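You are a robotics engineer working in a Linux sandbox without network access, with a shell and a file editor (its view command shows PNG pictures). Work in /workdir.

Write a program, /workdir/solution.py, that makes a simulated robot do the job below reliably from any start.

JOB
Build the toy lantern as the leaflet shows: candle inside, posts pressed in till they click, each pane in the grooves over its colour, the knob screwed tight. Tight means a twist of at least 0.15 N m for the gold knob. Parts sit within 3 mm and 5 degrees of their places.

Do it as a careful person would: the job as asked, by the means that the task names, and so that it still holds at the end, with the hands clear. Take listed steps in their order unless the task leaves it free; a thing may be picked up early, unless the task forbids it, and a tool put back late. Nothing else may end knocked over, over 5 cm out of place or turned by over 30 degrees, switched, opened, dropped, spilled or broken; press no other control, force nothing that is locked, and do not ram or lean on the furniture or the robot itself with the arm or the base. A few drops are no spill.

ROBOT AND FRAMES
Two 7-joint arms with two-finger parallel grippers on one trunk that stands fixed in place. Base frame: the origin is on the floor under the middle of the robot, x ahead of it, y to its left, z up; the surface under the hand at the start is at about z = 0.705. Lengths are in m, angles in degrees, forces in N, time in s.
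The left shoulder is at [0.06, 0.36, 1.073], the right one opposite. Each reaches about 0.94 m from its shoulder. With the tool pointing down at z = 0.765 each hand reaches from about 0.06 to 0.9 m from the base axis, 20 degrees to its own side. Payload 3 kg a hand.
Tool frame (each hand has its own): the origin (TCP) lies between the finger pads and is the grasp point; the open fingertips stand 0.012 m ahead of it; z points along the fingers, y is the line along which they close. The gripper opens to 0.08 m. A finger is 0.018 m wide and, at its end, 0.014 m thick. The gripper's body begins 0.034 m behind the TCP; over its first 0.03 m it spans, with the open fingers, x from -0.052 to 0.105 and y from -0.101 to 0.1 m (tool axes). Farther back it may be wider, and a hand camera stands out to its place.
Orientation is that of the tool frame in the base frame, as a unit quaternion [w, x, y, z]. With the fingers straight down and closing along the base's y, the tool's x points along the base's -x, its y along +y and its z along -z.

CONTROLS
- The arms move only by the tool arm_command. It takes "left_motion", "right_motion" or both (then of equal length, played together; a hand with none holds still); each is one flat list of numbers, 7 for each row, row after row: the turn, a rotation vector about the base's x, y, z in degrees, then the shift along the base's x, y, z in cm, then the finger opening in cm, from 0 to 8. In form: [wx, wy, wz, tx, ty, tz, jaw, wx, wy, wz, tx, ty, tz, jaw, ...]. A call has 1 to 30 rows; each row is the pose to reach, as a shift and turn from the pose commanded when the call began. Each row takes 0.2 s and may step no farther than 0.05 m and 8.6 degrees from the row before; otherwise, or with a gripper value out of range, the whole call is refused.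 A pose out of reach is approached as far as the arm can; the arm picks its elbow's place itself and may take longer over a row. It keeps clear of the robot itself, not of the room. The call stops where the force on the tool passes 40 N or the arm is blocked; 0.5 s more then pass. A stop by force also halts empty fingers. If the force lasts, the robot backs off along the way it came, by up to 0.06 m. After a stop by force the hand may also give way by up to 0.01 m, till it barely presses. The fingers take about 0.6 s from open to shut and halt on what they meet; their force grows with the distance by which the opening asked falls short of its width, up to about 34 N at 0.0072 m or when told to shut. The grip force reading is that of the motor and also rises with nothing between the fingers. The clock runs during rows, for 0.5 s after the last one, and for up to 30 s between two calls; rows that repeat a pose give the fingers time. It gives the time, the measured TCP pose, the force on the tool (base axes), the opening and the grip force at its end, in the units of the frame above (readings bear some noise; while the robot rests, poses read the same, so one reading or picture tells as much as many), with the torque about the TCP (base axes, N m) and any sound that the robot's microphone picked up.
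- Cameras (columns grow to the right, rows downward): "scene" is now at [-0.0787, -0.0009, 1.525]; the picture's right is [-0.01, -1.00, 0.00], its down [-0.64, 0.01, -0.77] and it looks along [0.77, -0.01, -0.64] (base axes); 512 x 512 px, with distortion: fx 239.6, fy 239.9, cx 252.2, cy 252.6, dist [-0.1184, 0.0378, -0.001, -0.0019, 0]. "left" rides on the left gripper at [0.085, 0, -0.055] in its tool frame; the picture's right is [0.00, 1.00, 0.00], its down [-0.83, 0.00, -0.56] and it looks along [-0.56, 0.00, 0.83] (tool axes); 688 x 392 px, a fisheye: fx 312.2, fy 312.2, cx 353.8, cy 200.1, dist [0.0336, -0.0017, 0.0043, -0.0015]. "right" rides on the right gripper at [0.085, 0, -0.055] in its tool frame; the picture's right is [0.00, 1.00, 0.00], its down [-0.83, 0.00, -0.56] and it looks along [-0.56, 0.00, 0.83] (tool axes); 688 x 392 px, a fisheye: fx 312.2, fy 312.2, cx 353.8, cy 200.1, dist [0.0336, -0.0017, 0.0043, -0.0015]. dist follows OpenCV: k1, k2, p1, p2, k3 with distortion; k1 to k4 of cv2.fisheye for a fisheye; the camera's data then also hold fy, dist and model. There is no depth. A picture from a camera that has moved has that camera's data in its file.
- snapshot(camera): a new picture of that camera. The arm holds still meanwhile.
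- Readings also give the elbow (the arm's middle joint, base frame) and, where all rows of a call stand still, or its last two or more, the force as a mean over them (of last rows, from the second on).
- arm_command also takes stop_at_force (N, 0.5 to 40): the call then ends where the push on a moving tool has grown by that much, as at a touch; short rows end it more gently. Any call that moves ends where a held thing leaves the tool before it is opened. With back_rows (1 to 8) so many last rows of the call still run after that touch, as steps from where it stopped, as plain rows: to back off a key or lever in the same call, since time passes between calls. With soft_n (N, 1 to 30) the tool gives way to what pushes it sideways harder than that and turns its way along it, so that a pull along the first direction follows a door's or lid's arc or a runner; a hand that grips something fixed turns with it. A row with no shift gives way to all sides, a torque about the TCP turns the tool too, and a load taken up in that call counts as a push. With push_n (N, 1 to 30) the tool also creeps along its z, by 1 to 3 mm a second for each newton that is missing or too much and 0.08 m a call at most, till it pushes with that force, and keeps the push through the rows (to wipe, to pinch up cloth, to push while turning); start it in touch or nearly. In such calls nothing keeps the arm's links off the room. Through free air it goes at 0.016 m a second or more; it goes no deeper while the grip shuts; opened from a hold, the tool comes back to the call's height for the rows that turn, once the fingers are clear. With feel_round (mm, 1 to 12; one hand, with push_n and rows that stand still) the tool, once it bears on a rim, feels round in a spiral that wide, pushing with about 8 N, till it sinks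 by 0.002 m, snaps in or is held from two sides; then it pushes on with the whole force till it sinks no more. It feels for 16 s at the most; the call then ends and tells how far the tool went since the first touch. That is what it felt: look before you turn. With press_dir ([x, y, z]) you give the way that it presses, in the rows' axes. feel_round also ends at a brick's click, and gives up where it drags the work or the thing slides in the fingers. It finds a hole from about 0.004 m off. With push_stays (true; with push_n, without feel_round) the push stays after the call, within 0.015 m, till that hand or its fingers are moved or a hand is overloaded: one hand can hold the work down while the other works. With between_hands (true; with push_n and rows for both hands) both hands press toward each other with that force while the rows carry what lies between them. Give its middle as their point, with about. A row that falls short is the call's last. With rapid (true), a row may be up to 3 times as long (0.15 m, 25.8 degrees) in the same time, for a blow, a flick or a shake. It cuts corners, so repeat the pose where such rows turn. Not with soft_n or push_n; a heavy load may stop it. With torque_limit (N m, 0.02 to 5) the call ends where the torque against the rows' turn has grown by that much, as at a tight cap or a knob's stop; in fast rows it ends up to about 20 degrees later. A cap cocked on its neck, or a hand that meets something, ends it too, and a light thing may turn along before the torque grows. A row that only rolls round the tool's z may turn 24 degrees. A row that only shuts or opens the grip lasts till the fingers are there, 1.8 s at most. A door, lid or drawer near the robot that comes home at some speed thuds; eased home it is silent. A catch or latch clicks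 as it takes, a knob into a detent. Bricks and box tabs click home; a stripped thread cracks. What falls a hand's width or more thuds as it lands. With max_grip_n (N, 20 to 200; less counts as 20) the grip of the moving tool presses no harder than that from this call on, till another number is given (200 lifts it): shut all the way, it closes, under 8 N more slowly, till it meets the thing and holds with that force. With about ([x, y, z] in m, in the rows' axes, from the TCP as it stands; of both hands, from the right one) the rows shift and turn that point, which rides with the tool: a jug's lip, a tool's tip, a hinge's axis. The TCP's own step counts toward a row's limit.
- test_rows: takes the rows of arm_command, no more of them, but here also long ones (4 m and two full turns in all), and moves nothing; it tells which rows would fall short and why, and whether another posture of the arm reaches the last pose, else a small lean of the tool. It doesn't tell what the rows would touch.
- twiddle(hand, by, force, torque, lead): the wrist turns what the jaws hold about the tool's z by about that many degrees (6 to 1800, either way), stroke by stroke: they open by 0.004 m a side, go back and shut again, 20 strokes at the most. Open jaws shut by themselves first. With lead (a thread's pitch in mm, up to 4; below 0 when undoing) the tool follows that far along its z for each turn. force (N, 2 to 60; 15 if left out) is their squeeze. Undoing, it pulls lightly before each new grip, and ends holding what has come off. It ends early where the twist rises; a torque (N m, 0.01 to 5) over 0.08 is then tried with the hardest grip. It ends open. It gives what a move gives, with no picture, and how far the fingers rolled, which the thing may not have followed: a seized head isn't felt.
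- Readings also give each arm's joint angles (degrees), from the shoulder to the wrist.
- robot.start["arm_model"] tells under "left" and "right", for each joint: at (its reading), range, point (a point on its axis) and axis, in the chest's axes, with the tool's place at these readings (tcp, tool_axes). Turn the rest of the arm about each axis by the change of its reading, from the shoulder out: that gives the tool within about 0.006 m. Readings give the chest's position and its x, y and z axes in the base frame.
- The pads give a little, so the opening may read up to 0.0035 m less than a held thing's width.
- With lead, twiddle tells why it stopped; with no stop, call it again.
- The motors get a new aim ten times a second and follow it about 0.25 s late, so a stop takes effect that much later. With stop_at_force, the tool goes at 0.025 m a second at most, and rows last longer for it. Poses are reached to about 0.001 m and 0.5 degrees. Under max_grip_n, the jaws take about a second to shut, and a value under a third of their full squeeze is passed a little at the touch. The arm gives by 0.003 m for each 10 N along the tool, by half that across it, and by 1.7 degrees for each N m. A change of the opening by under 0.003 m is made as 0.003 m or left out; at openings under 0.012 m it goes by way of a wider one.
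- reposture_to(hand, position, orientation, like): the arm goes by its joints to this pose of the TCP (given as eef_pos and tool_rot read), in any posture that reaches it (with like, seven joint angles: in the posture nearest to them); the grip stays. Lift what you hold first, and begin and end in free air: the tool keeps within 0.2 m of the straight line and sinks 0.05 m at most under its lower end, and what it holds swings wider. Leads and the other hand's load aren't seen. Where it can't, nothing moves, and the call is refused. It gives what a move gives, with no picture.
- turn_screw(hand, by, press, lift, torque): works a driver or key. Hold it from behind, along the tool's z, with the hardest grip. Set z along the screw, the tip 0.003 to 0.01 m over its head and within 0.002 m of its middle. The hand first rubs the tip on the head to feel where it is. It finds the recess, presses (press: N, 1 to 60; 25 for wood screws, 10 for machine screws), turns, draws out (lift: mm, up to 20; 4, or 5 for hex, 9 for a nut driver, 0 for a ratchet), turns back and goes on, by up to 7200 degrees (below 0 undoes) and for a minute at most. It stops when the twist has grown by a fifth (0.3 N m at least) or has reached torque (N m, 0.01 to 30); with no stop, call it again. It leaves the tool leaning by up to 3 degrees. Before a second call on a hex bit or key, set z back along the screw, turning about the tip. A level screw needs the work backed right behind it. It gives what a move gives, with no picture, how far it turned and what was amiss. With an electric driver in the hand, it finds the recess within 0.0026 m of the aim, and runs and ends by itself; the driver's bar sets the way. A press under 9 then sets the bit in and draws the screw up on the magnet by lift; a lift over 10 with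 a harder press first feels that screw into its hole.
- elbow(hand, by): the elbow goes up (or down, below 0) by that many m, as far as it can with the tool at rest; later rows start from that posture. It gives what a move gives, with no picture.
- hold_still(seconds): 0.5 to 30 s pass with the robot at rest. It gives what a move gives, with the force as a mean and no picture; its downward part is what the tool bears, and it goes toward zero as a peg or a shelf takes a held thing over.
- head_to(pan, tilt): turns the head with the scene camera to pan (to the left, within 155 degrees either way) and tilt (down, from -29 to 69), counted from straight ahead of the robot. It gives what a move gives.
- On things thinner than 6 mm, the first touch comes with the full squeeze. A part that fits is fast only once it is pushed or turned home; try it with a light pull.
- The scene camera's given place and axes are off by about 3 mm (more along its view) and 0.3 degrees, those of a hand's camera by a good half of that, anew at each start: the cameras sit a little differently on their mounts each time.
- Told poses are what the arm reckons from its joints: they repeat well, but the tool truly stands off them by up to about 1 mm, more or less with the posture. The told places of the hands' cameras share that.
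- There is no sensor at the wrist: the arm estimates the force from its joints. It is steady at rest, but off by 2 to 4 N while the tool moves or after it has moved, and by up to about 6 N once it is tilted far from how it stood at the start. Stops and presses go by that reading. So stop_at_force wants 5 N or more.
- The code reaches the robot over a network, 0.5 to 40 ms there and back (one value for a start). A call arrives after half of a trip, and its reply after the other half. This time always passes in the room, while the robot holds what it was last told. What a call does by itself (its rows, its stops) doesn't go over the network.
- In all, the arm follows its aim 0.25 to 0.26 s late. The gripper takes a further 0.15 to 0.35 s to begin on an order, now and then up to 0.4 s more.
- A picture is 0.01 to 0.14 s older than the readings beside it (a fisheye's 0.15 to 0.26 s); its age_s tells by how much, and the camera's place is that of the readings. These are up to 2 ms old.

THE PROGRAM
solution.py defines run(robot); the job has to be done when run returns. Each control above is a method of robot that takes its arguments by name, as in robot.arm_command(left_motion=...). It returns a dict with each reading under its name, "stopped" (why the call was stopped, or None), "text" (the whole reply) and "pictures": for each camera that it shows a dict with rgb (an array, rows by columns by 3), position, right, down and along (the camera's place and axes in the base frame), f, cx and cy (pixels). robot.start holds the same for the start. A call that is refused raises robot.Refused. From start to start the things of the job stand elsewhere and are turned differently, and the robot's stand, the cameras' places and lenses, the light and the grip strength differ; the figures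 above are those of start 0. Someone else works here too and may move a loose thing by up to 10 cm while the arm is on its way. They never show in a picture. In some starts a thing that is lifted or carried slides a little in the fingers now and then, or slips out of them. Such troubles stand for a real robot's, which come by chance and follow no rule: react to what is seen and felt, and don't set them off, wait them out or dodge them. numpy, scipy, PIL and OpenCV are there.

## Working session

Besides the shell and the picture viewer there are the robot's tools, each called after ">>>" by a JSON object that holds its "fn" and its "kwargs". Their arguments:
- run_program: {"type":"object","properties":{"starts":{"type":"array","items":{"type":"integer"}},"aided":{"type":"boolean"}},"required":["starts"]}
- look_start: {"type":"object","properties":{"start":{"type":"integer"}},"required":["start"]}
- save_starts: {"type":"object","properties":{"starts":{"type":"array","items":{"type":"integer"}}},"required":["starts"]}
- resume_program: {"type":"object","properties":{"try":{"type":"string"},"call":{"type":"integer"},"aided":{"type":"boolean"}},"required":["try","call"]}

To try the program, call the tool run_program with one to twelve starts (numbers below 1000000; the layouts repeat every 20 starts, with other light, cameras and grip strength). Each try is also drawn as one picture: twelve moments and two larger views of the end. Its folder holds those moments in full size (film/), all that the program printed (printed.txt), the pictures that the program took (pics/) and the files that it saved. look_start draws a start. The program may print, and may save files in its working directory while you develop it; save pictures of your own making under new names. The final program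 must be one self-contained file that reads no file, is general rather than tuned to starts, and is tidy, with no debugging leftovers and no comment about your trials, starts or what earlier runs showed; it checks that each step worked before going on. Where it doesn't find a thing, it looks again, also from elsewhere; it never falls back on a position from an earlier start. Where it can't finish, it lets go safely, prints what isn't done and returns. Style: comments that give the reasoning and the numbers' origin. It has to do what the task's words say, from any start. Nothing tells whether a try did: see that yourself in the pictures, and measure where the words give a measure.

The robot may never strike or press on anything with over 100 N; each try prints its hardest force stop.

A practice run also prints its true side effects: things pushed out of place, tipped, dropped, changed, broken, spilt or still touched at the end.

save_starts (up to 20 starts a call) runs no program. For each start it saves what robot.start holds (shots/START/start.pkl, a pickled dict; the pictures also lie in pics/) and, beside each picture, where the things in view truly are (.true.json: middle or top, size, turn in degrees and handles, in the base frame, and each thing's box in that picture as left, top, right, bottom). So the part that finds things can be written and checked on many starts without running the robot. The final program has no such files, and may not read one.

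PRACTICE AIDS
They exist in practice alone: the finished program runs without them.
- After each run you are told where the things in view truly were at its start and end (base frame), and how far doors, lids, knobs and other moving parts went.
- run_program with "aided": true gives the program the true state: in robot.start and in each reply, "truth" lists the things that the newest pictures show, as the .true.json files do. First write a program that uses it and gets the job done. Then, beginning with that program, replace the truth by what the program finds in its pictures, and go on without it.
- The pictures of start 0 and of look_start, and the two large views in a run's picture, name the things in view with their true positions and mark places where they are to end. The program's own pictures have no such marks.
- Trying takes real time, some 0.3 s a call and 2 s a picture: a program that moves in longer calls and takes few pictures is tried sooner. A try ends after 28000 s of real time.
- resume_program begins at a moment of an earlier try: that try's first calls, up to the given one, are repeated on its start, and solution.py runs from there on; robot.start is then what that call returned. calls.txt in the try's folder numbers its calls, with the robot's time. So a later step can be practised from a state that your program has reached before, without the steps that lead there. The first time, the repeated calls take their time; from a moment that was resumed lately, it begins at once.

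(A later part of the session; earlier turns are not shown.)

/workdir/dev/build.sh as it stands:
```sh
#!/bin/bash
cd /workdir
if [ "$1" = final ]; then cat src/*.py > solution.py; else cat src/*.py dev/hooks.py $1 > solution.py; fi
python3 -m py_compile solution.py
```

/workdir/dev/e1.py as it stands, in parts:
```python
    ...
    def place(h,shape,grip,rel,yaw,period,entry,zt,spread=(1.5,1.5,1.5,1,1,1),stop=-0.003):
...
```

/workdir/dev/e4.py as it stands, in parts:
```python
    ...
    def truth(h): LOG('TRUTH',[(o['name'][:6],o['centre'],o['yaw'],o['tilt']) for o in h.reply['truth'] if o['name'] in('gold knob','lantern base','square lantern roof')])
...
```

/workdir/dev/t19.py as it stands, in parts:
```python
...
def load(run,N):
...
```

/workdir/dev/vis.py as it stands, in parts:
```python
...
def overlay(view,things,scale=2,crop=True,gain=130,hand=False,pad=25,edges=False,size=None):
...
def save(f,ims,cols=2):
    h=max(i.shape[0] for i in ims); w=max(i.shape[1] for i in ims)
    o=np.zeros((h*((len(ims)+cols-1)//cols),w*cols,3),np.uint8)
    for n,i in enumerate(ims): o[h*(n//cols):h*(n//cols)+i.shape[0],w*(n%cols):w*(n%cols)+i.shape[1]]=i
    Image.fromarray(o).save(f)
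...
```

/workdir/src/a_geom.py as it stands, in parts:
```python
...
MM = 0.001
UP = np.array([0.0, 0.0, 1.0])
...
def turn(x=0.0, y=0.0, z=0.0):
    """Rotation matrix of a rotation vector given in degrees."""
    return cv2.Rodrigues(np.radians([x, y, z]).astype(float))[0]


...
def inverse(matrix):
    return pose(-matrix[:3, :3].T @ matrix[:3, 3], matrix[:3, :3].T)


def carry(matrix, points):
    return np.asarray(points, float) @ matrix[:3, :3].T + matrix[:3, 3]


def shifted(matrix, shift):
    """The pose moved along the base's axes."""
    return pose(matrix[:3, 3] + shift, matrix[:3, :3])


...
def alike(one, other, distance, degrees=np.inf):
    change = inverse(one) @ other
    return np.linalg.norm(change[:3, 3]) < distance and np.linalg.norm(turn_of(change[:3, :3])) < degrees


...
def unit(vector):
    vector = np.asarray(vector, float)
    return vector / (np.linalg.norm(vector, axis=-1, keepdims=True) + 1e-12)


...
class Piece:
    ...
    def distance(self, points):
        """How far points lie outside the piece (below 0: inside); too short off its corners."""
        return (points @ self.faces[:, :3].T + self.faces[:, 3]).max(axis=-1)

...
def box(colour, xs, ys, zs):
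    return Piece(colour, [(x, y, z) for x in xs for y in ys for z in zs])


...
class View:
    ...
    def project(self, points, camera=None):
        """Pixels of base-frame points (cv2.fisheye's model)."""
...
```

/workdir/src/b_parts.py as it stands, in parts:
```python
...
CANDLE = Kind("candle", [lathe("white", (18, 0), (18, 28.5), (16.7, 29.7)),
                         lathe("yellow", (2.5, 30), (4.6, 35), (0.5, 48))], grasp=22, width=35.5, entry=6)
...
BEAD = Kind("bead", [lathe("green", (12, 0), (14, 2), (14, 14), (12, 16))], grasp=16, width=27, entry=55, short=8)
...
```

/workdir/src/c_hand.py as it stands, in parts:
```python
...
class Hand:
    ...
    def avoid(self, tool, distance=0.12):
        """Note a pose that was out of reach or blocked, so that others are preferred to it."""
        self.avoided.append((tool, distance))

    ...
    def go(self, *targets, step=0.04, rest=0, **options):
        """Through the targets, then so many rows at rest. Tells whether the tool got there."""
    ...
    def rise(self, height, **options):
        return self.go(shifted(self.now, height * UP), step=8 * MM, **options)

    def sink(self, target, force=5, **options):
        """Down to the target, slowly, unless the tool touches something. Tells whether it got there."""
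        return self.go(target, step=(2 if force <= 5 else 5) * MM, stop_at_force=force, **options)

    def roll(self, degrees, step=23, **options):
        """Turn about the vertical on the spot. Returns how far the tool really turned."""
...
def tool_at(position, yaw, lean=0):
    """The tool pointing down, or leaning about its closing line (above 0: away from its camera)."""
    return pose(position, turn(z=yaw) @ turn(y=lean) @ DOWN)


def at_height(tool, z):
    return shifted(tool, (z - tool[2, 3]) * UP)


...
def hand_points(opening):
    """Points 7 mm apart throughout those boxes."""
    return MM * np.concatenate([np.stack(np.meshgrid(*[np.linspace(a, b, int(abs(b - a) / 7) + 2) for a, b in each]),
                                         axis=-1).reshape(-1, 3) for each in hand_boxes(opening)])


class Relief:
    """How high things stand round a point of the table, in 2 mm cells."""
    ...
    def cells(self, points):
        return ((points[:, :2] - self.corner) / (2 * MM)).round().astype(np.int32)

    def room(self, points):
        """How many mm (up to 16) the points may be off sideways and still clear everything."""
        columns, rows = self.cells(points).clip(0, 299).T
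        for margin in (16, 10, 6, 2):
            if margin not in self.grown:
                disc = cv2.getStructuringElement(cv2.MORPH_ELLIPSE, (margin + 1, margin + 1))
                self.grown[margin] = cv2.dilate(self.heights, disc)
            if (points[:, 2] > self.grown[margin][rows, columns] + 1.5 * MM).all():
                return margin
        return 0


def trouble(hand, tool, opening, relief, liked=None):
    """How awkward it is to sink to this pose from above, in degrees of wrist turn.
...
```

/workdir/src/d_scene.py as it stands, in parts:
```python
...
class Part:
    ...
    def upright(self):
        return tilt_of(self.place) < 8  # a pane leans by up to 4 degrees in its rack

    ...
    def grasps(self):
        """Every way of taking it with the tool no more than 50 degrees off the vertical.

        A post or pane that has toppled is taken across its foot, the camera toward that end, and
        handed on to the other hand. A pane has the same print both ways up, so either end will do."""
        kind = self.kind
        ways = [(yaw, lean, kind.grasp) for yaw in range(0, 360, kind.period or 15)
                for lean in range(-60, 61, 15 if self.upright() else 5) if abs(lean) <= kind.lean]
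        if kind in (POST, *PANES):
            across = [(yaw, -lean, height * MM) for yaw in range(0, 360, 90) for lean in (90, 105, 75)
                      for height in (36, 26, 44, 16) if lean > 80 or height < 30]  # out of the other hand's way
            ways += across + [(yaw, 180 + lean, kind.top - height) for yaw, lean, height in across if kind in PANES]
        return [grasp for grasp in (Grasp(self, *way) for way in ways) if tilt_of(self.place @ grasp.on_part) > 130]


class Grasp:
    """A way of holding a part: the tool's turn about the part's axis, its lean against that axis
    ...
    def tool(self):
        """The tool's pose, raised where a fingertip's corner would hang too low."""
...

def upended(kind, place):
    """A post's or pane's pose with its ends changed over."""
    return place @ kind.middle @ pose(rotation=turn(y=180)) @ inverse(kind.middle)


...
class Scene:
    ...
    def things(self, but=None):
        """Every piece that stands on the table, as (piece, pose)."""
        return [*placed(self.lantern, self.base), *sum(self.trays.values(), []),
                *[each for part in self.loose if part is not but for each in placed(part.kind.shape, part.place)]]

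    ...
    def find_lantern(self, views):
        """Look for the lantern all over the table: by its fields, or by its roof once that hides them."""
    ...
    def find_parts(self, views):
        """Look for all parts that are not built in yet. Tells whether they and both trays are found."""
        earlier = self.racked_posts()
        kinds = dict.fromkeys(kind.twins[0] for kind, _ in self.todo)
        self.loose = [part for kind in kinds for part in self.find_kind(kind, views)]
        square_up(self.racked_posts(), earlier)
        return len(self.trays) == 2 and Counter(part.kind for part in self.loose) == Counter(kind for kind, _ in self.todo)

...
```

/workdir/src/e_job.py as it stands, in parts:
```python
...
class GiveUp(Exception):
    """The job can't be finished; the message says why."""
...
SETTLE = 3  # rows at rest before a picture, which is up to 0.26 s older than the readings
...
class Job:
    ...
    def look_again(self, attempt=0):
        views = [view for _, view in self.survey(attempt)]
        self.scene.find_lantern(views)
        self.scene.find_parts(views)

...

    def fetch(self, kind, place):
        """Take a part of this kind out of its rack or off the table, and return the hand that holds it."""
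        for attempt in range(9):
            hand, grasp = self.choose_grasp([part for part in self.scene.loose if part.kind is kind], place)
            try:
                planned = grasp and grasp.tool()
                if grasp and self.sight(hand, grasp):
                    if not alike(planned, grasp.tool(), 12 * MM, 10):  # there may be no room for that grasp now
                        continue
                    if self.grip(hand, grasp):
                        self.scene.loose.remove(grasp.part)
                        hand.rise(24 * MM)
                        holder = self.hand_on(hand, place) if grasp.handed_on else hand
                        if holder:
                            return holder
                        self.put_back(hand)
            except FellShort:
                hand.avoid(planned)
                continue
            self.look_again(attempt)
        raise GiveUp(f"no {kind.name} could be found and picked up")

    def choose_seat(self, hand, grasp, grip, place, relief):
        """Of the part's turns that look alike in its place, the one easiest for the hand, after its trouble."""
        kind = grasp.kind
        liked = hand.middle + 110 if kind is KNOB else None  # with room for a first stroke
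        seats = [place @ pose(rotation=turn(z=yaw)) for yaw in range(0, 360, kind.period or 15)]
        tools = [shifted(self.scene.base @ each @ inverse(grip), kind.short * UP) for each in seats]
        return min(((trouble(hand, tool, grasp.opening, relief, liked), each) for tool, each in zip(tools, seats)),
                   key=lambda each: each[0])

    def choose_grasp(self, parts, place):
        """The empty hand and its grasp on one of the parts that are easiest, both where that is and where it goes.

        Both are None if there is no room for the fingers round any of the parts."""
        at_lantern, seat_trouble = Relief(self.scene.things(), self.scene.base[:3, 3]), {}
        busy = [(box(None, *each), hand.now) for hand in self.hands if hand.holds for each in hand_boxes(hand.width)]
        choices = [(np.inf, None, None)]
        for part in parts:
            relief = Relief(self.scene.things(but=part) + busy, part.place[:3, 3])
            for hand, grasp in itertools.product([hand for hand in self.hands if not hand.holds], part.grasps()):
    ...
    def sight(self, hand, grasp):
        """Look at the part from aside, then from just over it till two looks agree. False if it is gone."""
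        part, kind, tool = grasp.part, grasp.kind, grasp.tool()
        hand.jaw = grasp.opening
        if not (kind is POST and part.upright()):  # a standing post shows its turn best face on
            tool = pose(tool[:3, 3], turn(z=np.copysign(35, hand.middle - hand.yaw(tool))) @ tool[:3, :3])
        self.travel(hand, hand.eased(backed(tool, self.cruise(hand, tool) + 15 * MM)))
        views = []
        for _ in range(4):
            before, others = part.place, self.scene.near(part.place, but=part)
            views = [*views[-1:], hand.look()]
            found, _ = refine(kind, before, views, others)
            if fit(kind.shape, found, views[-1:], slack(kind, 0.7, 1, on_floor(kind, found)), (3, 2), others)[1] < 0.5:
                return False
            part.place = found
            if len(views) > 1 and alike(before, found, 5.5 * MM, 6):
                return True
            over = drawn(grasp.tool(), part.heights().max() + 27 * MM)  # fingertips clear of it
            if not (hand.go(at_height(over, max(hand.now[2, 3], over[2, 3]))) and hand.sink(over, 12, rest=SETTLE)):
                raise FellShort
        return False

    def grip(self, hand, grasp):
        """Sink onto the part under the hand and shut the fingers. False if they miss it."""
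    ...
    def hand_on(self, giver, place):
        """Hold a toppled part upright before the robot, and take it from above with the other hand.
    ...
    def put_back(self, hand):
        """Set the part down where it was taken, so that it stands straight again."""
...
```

```bash
cd /workdir && cat > dev/t25.py <<'EOF'
exec(open('/workdir/dev/t19.py').read().split("if __name__")[0])
d,V,sc,T=load('029_start337',1); sc.find_lantern(V); sc.find_parts(V)
p=[p for p in sc.loose if p.kind is BEAD][0]
tr=sc.trays[1][0][1]
print('in tray frame',carry(inverse(tr),p.place[:3,3])*1000)
ims=[]
for v in sorted(V,key=lambda v:np.linalg.norm(v.project(p.place[:3,3])-[344,150]))[:2]:
    ims.append(overlay(v,[(p.kind.shape,p.place),([box(None,(-195,-120),(-150,-145),(0,17)),box(None,(-195,-190),(-150,-80),(0,17))],tr)],size=500,gain=150))
save('/tmp/a.png',ims,2)
rel=Relief(sc.things(but=p),p.place[:3,3])
for extra in (18,10,6,4):
    print(extra,[(yaw,lean,r) for yaw in range(0,360,15) for lean in (0,15,30) for r in [rel.room(carry(Grasp(p,yaw,lean,BEAD.grasp).tool(),hand_points(round(BEAD.width+extra*MM,4))))] if r])
EOF
python3 dev/t25.py; grep -n "" runs/029_start328/log.txt | sed -n '/build_in square roof/,/build_in bead/p' | grep -v " c[0-9]* t" | cut -c1-250 | head -20;  sed -n '/build_in knob/,/> aim/p' runs/029_start339/log.txt | cut -c1-200
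```

```text
in tray frame [-165.82023978 -127.17884835    5.10680844]
18 []
10 []
6 []
4 []
426:> build_in square roof 
427:> fetch square roof 
428:> sight right square roof
430:   refine square roof [60] [482.7 -402.6 709.6 0.0 0.0 -0.2] d [-0.9 1.3 0.5 0.0 0.0 0.1] 0.93
431:   fit sight [60] [482.7 -402.5 709.5 0.0 0.0 -0.2] d [0.0 0.0 -0.1 0.0 0.0 0.0] 0.93
434:   refine square roof [60, 61] [482.7 -402.6 709.6 0.0 0.0 -0.2] d [0.0 -0.0 -0.0 0.0 0.0 0.0] 0.48
435:   fit sight [61] [482.7 -402.6 709.6 0.0 0.0 -0.2] d [0.0 0.0 0.0 0.0 0.0 0.0] 0.00
436:< sight False 
437:> survey 
446:> find_lantern 
447:< find_lantern True [603.1 -45.3 727.4 0.0 0.0 29.5]
448:> find_parts 
449:< find_parts True square roof[506.7 -384.8 709.8 0.0 0.0 0.1] bead[451.6 -46.8 704.2 0.0 0.0 0.0] round roof[618.2 -395.5 709.3 0.0 0.0 0.0] knob[549.8 420.8 705.2 0.0 0.0 0.0] trays 2
450:> sight right square roof
452:   refine square roof [70] [507.3 -384.5 709.7 0.0 0.0 0.0] d [0.6 0.3 -0.2 0.0 0.0 -0.1] 0.93
453:   fit sight [70] [507.3 -384.5 709.6 0.0 0.0 0.0] d [0.0 0.0 -0.1 0.0 0.0 0.0] 0.93
456:   refine square roof [70, 71] [507.5 -384.2 709.3 0.0 0.0 0.1] d [0.2 0.3 -0.4 0.0 0.0 0.0] 0.93
457:   fit sight [71] [508.0 -384.0 709.2 0.0 0.0 0.2] d [0.5 0.2 -0.1 0.0 0.0 0.1] 0.94
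458:< sight True 
459:> grip right square roof
> build_in knob 
> fetch knob 
> sight right knob
    c294 t509 l [459.3 495.6 1019.3 -0.2 15.1 -0.1] F -0.7 -1.6 -1.2 Tz -0.17 w 45.0   
    c295 t512 r [528.4 174.9 971.5 0.3 -0.1 55.2] F 1.1 -0.7 0.6 Tz 0.18 w 45.5   
   refine knob [75] [530.3 177.3 705.0 0.0 0.0 0.0] d [1.9 2.0 -5.4 0.0 0.0 0.0] 1.00
   fit sight [75] [530.3 177.4 705.0 0.0 0.0 0.0] d [-0.0 0.0 0.0 0.0 0.0 0.0] 1.00
    c297 t514 r [529.6 176.9 971.9 -0.2 -0.1 89.8] F 1.3 -1.5 0.5 Tz 0.1 w 45.5   
    c298 t518 r [530.2 177.2 892.4 -0.2 -0.1 89.8] F 0.8 -0.4 0.9 Tz 0.08 w 45.5   
    c299 t521 r [529.7 176.9 814.3 -0.2 -0.1 89.8] F 0.5 -0.9 0.8 Tz 0.16 w 45.5   
    c300 t525 r [530.8 177.6 755.7 0.3 0.3 90.5] F 1.1 -0.7 0.8 Tz 0.14 w 45.5   
   refine knob [75, 76] [529.1 177.3 710.2 0.0 0.0 0.0] d [-1.1 -0.0 5.2 0.0 0.0 0.0] 0.73
   fit sight [76] [529.1 177.4 710.3 0.0 0.0 0.0] d [-0.0 0.1 0.1 0.0 0.0 0.0] 0.74
< sight True 
> grip right knob
    c302 t526 r [528.5 176.8 750.0 -0.2 -0.2 90.0] F 1.3 -1.1 1.0 Tz 0.05 w 45.5   
    c303 t528 r [528.7 177.5 724.2 -0.2 -0.2 90.0] F 1.3 -0.7 1.0 Tz -0.05 w 45.5   
    c304 t533 r [529.1 177.7 724.3 -0.2 0.3 89.8] F 0.4 0.2 0.9 Tz 0.23 w 31.5   
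    c305 t534 r [529.2 177.7 724.3 -0.2 0.3 89.8] F 1.7 -0.4 1.1 Tz 0.1 w 45.4   
    c306 t536 r [529.1 177.3 756.2 0.0 0.2 89.8] F 0.5 -1.1 -0.1 Tz 0.08 w 45.4   
< grip False 
> survey 
    c307 t538 r [499.7 49.4 984.3 -4.9 3.8 51.1] F 1.0 0.1 -0.2 Tz 0.14 w 80.0   
    c308 t541 r [460.3 -119.8 1020.6 -0.0 15.3 0.1] F 1.5 -1.1 -1.0 Tz 0.25 w 80.0   
    c310 t543 r [660.1 -120.8 1019.7 -0.1 15.2 0.1] F 0.1 -0.5 0.4 Tz 0.21 w 80.0   
    c312 t546 r [658.6 -420.5 1019.9 0.2 14.9 -0.1] F 1.4 -1.0 0.2 Tz 0.11 w 80.0   
    c314 t548 r [460.0 -420.9 1019.9 -0.1 15.2 -0.1] F 0.7 -1.0 0.8 Tz 0.1 w 80.0   
    c316 t552 l [459.1 121.0 1020.0 0.2 14.9 0.0] F 0.5 -1.4 1.0 Tz -0.15 w 80.0   
    c318 t554 l [659.9 119.9 1019.3 0.2 14.9 0.0] F -1.8 0.1 -0.4 Tz 0.01 w 80.0   
    c320 t557 l [659.6 421.0 1020.8 -0.1 15.4 -0.3] F 0.8 -1.5 -2.8 Tz -0.12 w 80.0   
    c322 t559 l [459.7 420.5 1019.9 0.0 14.9 -0.1] F -1.9 -0.6 0.0 Tz -0.14 w 80.0   
> find_lantern 
< find_lantern False [719.1 -74.0 729.3 -0.0 0.0 6.3]
> find_parts 
< find_parts True knob[531.5 175.8 710.3 0.0 0.0 0.0] trays 2
> sight right knob
    c324 t568 l [459.5 496.3 1020.4 -0.1 14.9 -0.1] F 0.1 -1.2 -0.8 Tz -0.07 w 80.0   
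    c325 t572 r [531.4 175.3 971.2 0.1 0.0 34.8] F 0.4 -1.3 0.4 Tz 0.14 w 46.0   
   refine knob [85] [532.0 175.8 710.0 0.0 0.0 0.0] d [0.5 0.0 -0.3 0.0 0.0 0.0] 0.97
   fit sight [85] [532.0 175.8 710.0 0.0 0.0 0.0] d [-0.0 0.0 0.0 0.0 0.0 0.0] 0.97
    c327 t574 r [531.5 175.1 971.6 0.2 0.2 -0.2] F 1.0 -1.5 0.6 Tz 0.05 w 46.0   
    c328 t577 r [531.5 175.3 892.6 0.2 0.2 0.1] F 1.4 -1.4 0.2 Tz 0.08 w 46.0   
    c329 t581 r [531.9 175.6 819.8 -0.2 -0.0 0.1] F 1.7 -1.3 0.3 Tz 0.16 w 46.0   
    c330 t584 r [531.9 175.8 759.6 0.3 0.0 0.0] F 1.7 0.6 0.2 Tz 0.13 w 46.0   
   refine knob [85, 86] [531.8 176.0 710.3 0.0 0.0 0.0] d [-0.1 0.2 0.3 0.0 0.0 0.0] 0.87
   fit sight [86] [531.5 176.1 710.6 0.0 0.0 0.0] d [-0.3 0.1 0.3 0.0 0.0 0.0] 0.88
< sight True 
> grip right knob
    c332 t585 r [531.9 175.2 754.5 -0.2 0.0 0.0] F 1.3 0.7 1.4 Tz 0.25 w 46.0   
    c333 t588 r [531.4 176.5 724.4 -0.2 0.0 0.0] F 0.7 -1.2 -0.3 Tz 0.15 w 46.0   
    c334 t589 r [531.6 176.0 724.2 0.2 0.0 0.0] F 1.4 -1.5 -0.6 Tz 0.09 w 27.2   
< grip True 
    c335 t590 r [531.1 175.8 747.4 0.2 0.0 0.0] F 1.6 0.2 0.0 Tz 0.09 w 27.2   T[0, 0, 2] tilt 0
> aim right 
```

View /tmp/a.png

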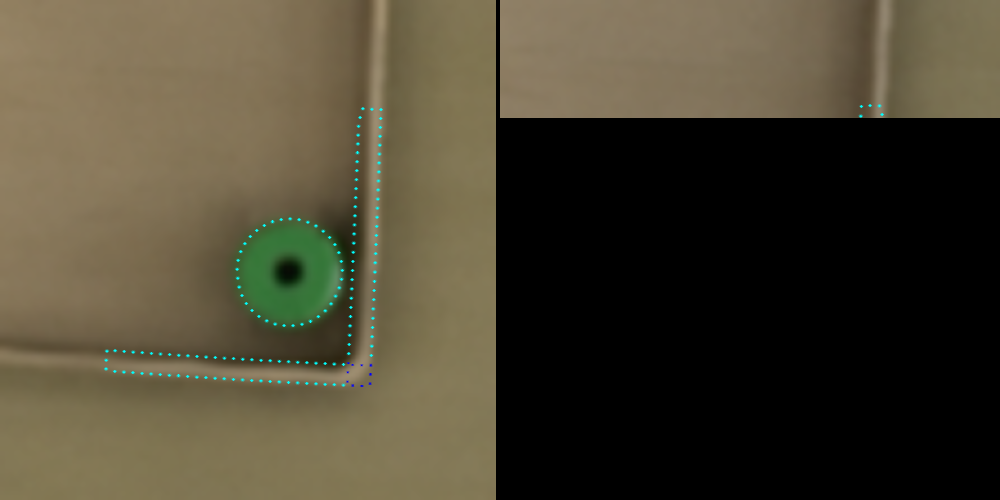

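```bash
cd /workdir && cat dev/resume.py; awk '{print $1,$2}' runs/029_start337/states.txt | tail -5; sed -n '455,466p' runs/029_start337/log.txt | cut -c1-200; tail -3 runs/029_start337/calls.txt | cut -c1-200; sed -n '252,258p' runs/029_start337/calls.txt | cut -c1-100
```

```text
# usage: resume.py run call  -> builds solution.py that goes on from the state saved at that call (build_in states)
import sys,subprocess
run,call=sys.argv[1:3]
L=[l.split() for l in open(f'/workdir/runs/{run}/states.txt')]
print([(l[0],l[1]) for l in L if l[1]=='build_in'])
l=[l for l in L if l[0]==call][0]
extra=open(sys.argv[3]).read() if len(sys.argv)>3 else ''
open('/workdir/dev/r.py','w').write(f"\nJob.begin = lambda self: _restore(self, {l[2]!r})\n_STATE = {l[2]!r}\n"+extra)
subprocess.run(['/workdir/dev/build.sh','dev/r.py'])
216 enter
225 build_in
234 aim
238 enter
245 build_in
> let_go right
    c242 t418 r [608.5 -68.6 896.9 0.5 0.0 33.1] F 0.1 0.6 0.5 Tz 0.05 w 13.0   
    c243 t419 r [608.5 -68.5 896.9 0.5 0.0 33.1] F 0.1 0.6 0.5 Tz 0.04 w 26.0   
    c244 t421 r [608.4 -68.5 946.1 0.5 0.0 33.1] F 0.1 0.0 -0.2 Tz -0.09 w 26.0   
> see_home right square roof  
> inspect right square roof 
   fit see_lantern [64] [608.2 -68.4 728.4 -0.0 0.1 -56.9] d [-0.6 0.8 -0.6 -0.1 0.0 -0.2] 0.85
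   fit inspect [64] [608.5 -68.3 828.3 -0.0 0.1 -56.9] d [0.0 0.1 -0.2 0.0 0.0 -0.0] 0.90
< inspect -0.2 
< see_home True 
> build_in bead 
> fetch bead 
400 727.0 s snapshot
401 744.3 s arm_command
402 745.1 s arm_command
252 432.1 s arm_command
253 432.1 s snapshot
254 435.7 s arm_command
255 435.7 s snapshot
256 438.1 s arm_command
257 438.1 s snapshot
258 440.9 s arm_command
```

```bash
cd /workdir && python3 - <<'EOF'
p='src/d_scene.py'; s=open(p).read()
s=s.replace('''        ways = [(yaw, lean, kind.grasp) for yaw in range(0, 360, kind.period or 15)
                for lean in range(-60, 61, 15 if self.upright() else 5) if abs(lean) <= kind.lean]
''','''        ways = [(yaw, lean, kind.grasp) for yaw in range(0, 360, kind.period or 15)
                for lean in range(-60, 61, 15 if self.upright() else 5) if abs(lean) <= kind.lean]
        if kind is CANDLE:  # tall enough to be taken with the fingertips over a tray's rim
            ways += [(yaw, 0, 27 * MM) for yaw in range(0, 360, 15)]
''')
s=s.replace('''def upended(kind, place):''','''class Press:
    """The shut fingers, upright and at this yaw, set down on the middle of a part."""

    opening = 0.0

    def __init__(self, part, yaw):
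        self.part, self.kind, self.yaw = part, part.kind, yaw

    def tool(self):
        line = carry(self.part.place, self.kind.middle[:3, 3]) + np.arange(80)[:, None] * MM * UP
        inside = np.min([piece.distance(carry(inverse(self.part.place), line)) for piece in self.kind.shape], axis=0) < MM
        return tool_at(line[inside][-1] + 12 * MM * UP, self.yaw)


def upended(kind, place):''')
open(p,'w').write(s)

p='src/c_hand.py'; s=open(p).read()
s=s.replace('''    def room(self, points):
        """How many mm (up to 16) the points may be off sideways and still clear everything."""
        columns, rows = self.cells(points).clip(0, 299).T
        for margin in (16, 10, 6, 2):
            if margin not in self.grown:
                disc = cv2.getStructuringElement(cv2.MORPH_ELLIPSE, (margin + 1, margin + 1))
                self.grown[margin] = cv2.dilate(self.heights, disc)
            if (points[:, 2] > self.grown[margin][rows, columns] + 1.5 * MM).all():
                return margin
        return 0
''','''    def touched(self, points, margin):
        """Which points would touch something if they were off sideways by so many mm."""
        if margin not in self.grown:
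            disc = cv2.getStructuringElement(cv2.MORPH_ELLIPSE, (margin + 1, margin + 1))
            self.grown[margin] = cv2.dilate(self.heights, disc)
        columns, rows = self.cells(points).clip(0, 299).T
        return points[:, 2] < self.grown[margin][rows, columns] + 1.5 * MM

    def room(self, points):
        """How many mm (up to 16) the points may be off sideways and still clear everything."""
        return next((margin for margin in (16, 10, 6, 2) if not self.touched(points, margin).any()), 0)

    def way_out(self, points):
        """A level shift of 35 mm for a thing with these corners: past as little as can be, to where there is
        room round it, and else toward the middle of the table."""
        corners = points + 3 * MM * UP
        points = np.concatenate([corners + share * (np.roll(corners, step, axis=0) - corners)
                                 for share in (0, 0.25, 0.5) for step in (1, 2, 4)])
        middle = unit([0.55, 0, 0] - points.mean(axis=0) * [1, 1, 0])

        def cost(way):
            return (sum(5 * self.touched(points + share * way, 0).mean() for share in (0.2, 0.4, 0.6, 0.8, 1))
                    + sum(self.touched(points + way, margin).mean() for margin in (10, 24)) - way @ middle)

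        return min((35 * MM * turn(z=yaw)[:, 0] for yaw in range(0, 360, 15)), key=cost)
''')
open(p,'w').write(s)

p='src/e_job.py'; s=open(p).read()
old=s[s.index('    def fetch(self, kind, place):'):s.index('    def choose_seat(')]
new='''    def fetch(self, kind, place):
        """Take a part of this kind out of its rack or off the table, and return the hand that holds it."""
        blocked = 0
        for attempt in range(12):
            parts = [part for part in self.scene.loose if part.kind is kind]
            hand, grasp = self.choose_grasp(parts, place)
            try:
                if parts and (not grasp or blocked == 2):
                    blocked = 0
                    self.drag_clear(parts[attempt % len(parts)])
                elif grasp:
                    planned = grasp.tool()
                    if self.sight(hand, grasp):
                        if not alike(planned, grasp.tool(), 12 * MM, 10):  # there may be no room for that grasp now
                            continue
                        if self.grip(hand, grasp):
                            self.scene.loose.remove(grasp.part)
                            hand.rise(24 * MM)
                            holder = self.hand_on(hand, place) if grasp.handed_on else hand
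                            if holder:
                                return holder
                            self.put_back(hand)
                        else:
                            blocked += 1
            except FellShort:
                continue
            self.look_again(attempt)
        raise GiveUp(f"no {kind.name} could be found and picked up")

    def drag_clear(self, part):
        """Press on a part that the fingers can't get round, and draw it into the open."""
        relief = Relief(self.scene.things(but=part), part.place[:3, 3])
        way = relief.way_out(carry(part.place, part.kind.points))
        cost, hand, press = min(((sum(trouble(hand, shifted(press.tool(), share * way), 0, relief) for share in (0, 1)),
                                  hand, press) for hand in self.hands for press in (Press(part, yaw) for yaw in range(0, 360, 30))),
                                key=lambda each: each[0])
        if cost < np.inf and self.sight(hand, press):
            start = hand.now[2, 3]
            hand.sink(shifted(press.tool(), -5 * MM * UP))
            hand.go(shifted(hand.now, way), step=4 * MM, push_n=6)
            hand.go(at_height(hand.now, start), step=8 * MM)

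'''
s=s.replace(old,new)
s=s.replace('''            if not (hand.go(at_height(over, max(hand.now[2, 3], over[2, 3]))) and hand.sink(over, 12, rest=SETTLE)):
                raise FellShort''','''            if not (hand.go(at_height(over, max(hand.now[2, 3], over[2, 3]))) and hand.sink(over, 12, rest=SETTLE)):
                hand.avoid(over)
                raise FellShort''')
open(p,'w').write(s)
EOF
cat >> dev/t25.py <<'EOF'
way=rel.way_out(carry(p.place,p.kind.points)); print(way, Press(p,0).tool())
EOF
python3 dev/t25.py | tail -5; python3 dev/resume.py 029_start337 245; grep -n "^24[3-7] " runs/029_start337/calls.txt
```

```text
4 []
[0.02474874 0.02474874 0.        ] [[-1.          0.          0.          0.43035255]
 [ 0.          1.          0.          0.11378481]
 [ 0.          0.         -1.          0.73810681]
 [ 0.          0.          0.          1.        ]]
[('30', 'build_in'), ('50', 'build_in'), ('71', 'build_in'), ('92', 'build_in'), ('112', 'build_in'), ('133', 'build_in'), ('157', 'build_in'), ('181', 'build_in'), ('203', 'build_in'), ('225', 'build_in'), ('245', 'build_in')]
243:243 418.7 s arm_command
244:244 421.3 s arm_command
245:245 421.3 s snapshot
246:246 424.4 s arm_command
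247:247 424.5 s snapshot
```

>>> {"fn": "resume_program", "kwargs": {"try": "029_start337", "call": 245, "aided": true}}

```text
start 337: the program ran to its end; ended at 823 s after 218 calls; force stops 0; side effects: none; picture: runs/030_start337/film.png
truly, at the start (base frame, m): lantern base middle [0.606, -0.069, 0.72], turned 123.0 degrees; toy candle middle [0.528, 0.167, 0.734], turned 19.0 degrees; red picture pane middle [0.633, -0.254, 0.759], turned -93.0 degrees; yellow picture pane middle [0.573, -0.251, 0.759], turned -93.0 degrees; yellow picture pane middle [0.453, -0.245, 0.759], turned -93.0 degrees; red picture pane middle [0.513, -0.248, 0.759], turned -93.0 degrees; square lantern roof middle [0.479, -0.389, 0.758], turned -93.0 degrees; green lantern bead middle [0.43, 0.115, 0.718], turned 108.0 degrees; round lantern roof middle [0.623, -0.36, 0.724], turned -109.0 degrees; lantern post middle [0.609, 0.321, 0.774], turned -93.0 degrees; lantern post middle [0.605, 0.261, 0.774], turned -93.0 degrees; lantern post middle [0.602, 0.202, 0.774], turned -93.0 degrees; lantern post middle [0.598, 0.142, 0.774], turned -93.0 degrees; gold knob middle [0.43, 0.309, 0.721], turned -167.0 degrees; tray of lantern posts middle [0.543, 0.235, 0.715], turned -93.0 degrees; tray of lantern panes middle [0.538, -0.329, 0.716], turned -93.0 degrees
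truly, at the end (base frame, m): lantern base middle [0.607, -0.07, 0.72], turned 116.0 degrees; yellow picture pane middle [0.588, -0.033, 0.778], turned -154.0 degrees; yellow picture pane middle [0.625, -0.108, 0.778], turned -154.0 degrees; red picture pane middle [0.569, -0.088, 0.778], turned 116.0 degrees; square lantern roof middle [0.606, -0.07, 0.878], turned -64.0 degrees; round lantern roof middle [0.607, -0.07, 0.901], turned -130.0 degrees; lantern post middle [0.551, -0.051, 0.777], turned -64.0 degrees; lantern post middle [0.588, -0.126, 0.777], turned -63.0 degrees; lantern post middle [0.663, -0.089, 0.777], turned -64.0 degrees; lantern post middle [0.626, -0.014, 0.777], turned -154.0 degrees; gold knob middle [0.606, -0.07, 0.926], turned -151.0 degrees; tray of lantern panes middle [0.538, -0.33, 0.716], turned -93.0 degrees; tray of lantern posts middle [0.547, 0.237, 0.715], turned -93.0 degrees; green hexagon block middle [0.758, -0.449, 0.724], turned -39.0 degrees; blue cylinder block middle [0.758, -0.343, 0.724], turned -73.0 degrees; glockenspiel mallet middle [0.662, -0.62, 0.713], turned -90.0 degrees
truly, parts that move: left birch drawer slides from 0 (shut) to 304 (open) mm: 0 at the start, 0 to 0 on the way, 0 at the end; top grey drawer slides from 0 (shut) to 296 (open) mm: 0 at the start, 0 to 0 on the way, 0 at the end; middle birch drawer slides from 0 (shut) to 304 (open) mm: 0 at the start, 0 to 0 on the way, 0 at the end
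The lantern is built and its knob is tight.
```

```bash
cd /workdir && sed -n '/build_in bead/,/> aim/p' runs/030_start337/log.txt | grep -v "w 80.0" | cut -c1-200 | head -80; python3 - <<'EOF'
import json
last=None
for l in open('/workdir/runs/030_start337/truth.txt'):
    c,t=json.loads(l)
    r=[(n[:14],ce) for n,ce,y,tl in t if 'bead' in n or 'posts' in n]
    if r and r!=last and c<90: print(c,r); last=r
EOF
```

```text
> build_in bead 
> fetch bead 
> drag_clear bead
> sight right bead
    c2 t425 r [429.5 114.0 970.6 -0.1 -0.3 65.0] F -0.5 -0.4 -0.2 Tz -0.04 w 0.0   
   refine bead [2] [431.0 114.8 710.0 0.0 0.0 0.0] d [0.8 0.7 -0.2 0.0 0.0 0.0] 1.00
   fit sight [2] [431.0 114.9 710.0 0.0 0.0 0.0] d [0.0 0.0 -0.0 0.0 0.0 0.0] 1.00
    c4 t426 r [430.1 114.9 971.0 0.1 0.1 30.1] F 1.2 -0.4 0.9 Tz -0.01 w 0.0   
    c5 t430 r [431.3 114.8 891.7 0.1 0.1 30.3] F 0.0 -0.4 1.4 Tz 0.04 w 0.0   
    c6 t434 r [431.0 114.1 812.3 0.1 0.1 29.7] F -0.1 -0.4 0.8 Tz 0.02 w 0.0   
    c7 t437 r [430.6 115.2 753.0 0.1 -0.3 30.1] F 0.3 0.1 1.7 Tz 0.06 w 0.0   
   refine bead [2, 3] [430.8 114.9 709.6 0.0 0.0 0.0] d [-0.2 0.1 -0.4 0.0 0.0 0.0] 0.94
   fit sight [3] [430.9 114.9 709.5 0.0 0.0 0.0] d [0.0 0.0 -0.1 0.0 0.0 0.0] 0.89
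< sight True 
    c9 t440 r [429.9 115.1 738.2 -0.4 0.2 30.3] F 1.5 0.0 1.8 Tz 0.01 w 0.0 row 10 (right hand): TOUCH  
    c10 t442 r [455.0 139.4 737.9 -0.4 0.2 30.3] F -1.9 -2.1 5.9 Tz -0.05 w 0.0   
    c11 t443 r [455.1 139.4 750.6 -0.4 0.2 30.3] F 0.7 -0.1 -0.6 Tz -0.04 w 0.0   
> survey 
> find_lantern 
< find_lantern True [607.9 -68.8 729.5 0.0 0.0 -56.7]
> find_parts 
< find_parts True bead[453.1 136.1 710.3 0.0 0.0 0.0] round roof[623.5 -360.0 709.6 0.0 0.0 0.0] knob[430.0 308.8 710.3 0.0 0.0 0.0] trays 2
> sight left bead
    c28 t483 l [453.3 136.6 971.3 0.5 0.4 -79.9] F 2.3 0.3 -1.4 Tz 0.05 w 45.0   
   refine bead [12] [453.0 134.9 705.1 0.0 0.0 0.0] d [-0.1 -1.2 -5.3 0.0 0.0 0.0] 1.00
   fit sight [12] [453.0 134.9 705.1 0.0 0.0 0.0] d [-0.0 0.0 0.1 0.0 0.0 0.0] 1.00
    c30 t485 l [452.8 135.5 971.3 -0.1 -0.1 -45.2] F 1.2 -0.3 -1.3 Tz 0.25 w 45.0   
    c31 t488 l [452.8 134.7 892.1 -0.2 0.1 -45.2] F 1.4 0.8 -1.4 Tz 0.16 w 45.0   
    c32 t492 l [453.0 135.2 812.4 -0.1 -0.1 -44.8] F 0.8 -1.6 -1.7 Tz 0.06 w 45.0   
    c33 t496 l [453.2 135.1 747.8 0.4 -0.0 -45.3] F 1.9 -0.1 -2.5 Tz 0.19 w 45.0   
   refine bead [12, 13] [452.9 136.2 710.3 0.0 0.0 0.0] d [-0.1 1.3 5.2 0.0 0.0 0.0] 0.90
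   fit sight [13] [452.9 136.1 710.3 0.0 0.0 0.0] d [0.0 -0.0 -0.0 0.0 0.0 0.0] 0.84
< sight True 
> grip left bead
    c35 t497 l [453.2 136.4 743.4 -0.1 0.0 -44.8] F 2.2 -1.2 -2.3 Tz 0.1 w 45.0   
    c36 t499 l [453.0 136.5 726.6 -0.1 0.0 -44.8] F 2.1 -1.2 -0.7 Tz 0.22 w 45.0   
    c37 t500 l [453.0 136.5 726.6 -0.0 -0.1 -45.2] F 2.0 -0.8 -1.0 Tz 0.22 w 26.8   
< grip True 
    c38 t502 l [452.5 136.7 749.7 0.0 0.0 -45.2] F 0.5 0.9 -2.5 Tz 0.06 w 26.8   T[0, 1, 9] tilt 0
> aim left 
-1 [('green lantern ', [0.43, 0.115, 0.718])]
2 [('green lantern ', [0.43, 0.115, 0.718]), ('tray of lanter', [0.543, 0.235, 0.715])]
9 [('green lantern ', [0.431, 0.115, 0.718]), ('tray of lanter', [0.543, 0.235, 0.715])]
10 [('green lantern ', [0.453, 0.137, 0.718]), ('tray of lanter', [0.544, 0.235, 0.715])]
11 [('green lantern ', [0.453, 0.136, 0.718]), ('tray of lanter', [0.544, 0.235, 0.715])]
14 [('green lantern ', [0.453, 0.136, 0.718])]
18 [('green lantern ', [0.453, 0.136, 0.718]), ('tray of lanter', [0.544, 0.235, 0.715])]
22 [('green lantern ', [0.453, 0.136, 0.718])]
24 [('green lantern ', [0.453, 0.136, 0.718]), ('tray of lanter', [0.544, 0.235, 0.715])]
37 [('green lantern ', [0.453, 0.137, 0.718]), ('tray of lanter', [0.544, 0.235, 0.715])]
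38 [('green lantern ', [0.453, 0.137, 0.741]), ('tray of lanter', [0.544, 0.235, 0.715])]
39 [('green lantern ', [0.609, -0.069, 0.97])]
41 [('green lantern ', [0.608, -0.069, 0.965])]
43 [('green lantern ', [0.608, -0.07, 0.935])]
44 [('green lantern ', [0.609, -0.07, 0.919])]
45 [('green lantern ', [0.608, -0.07, 0.887])]
46 [('green lantern ', [0.608, -0.069, 0.879])]
50 [('green lantern ', [0.608, -0.069, 0.879]), ('tray of lanter', [0.544, 0.235, 0.715])]
51 [('green lantern ', [0.608, -0.069, 0.879])]
74 [('green lantern ', [0.608, -0.069, 0.879]), ('tray of lanter', [0.544, 0.235, 0.715])]
84 [('green lantern ', [0.608, -0.069, 0.879]), ('tray of lanter', [0.547, 0.237, 0.715])]
```

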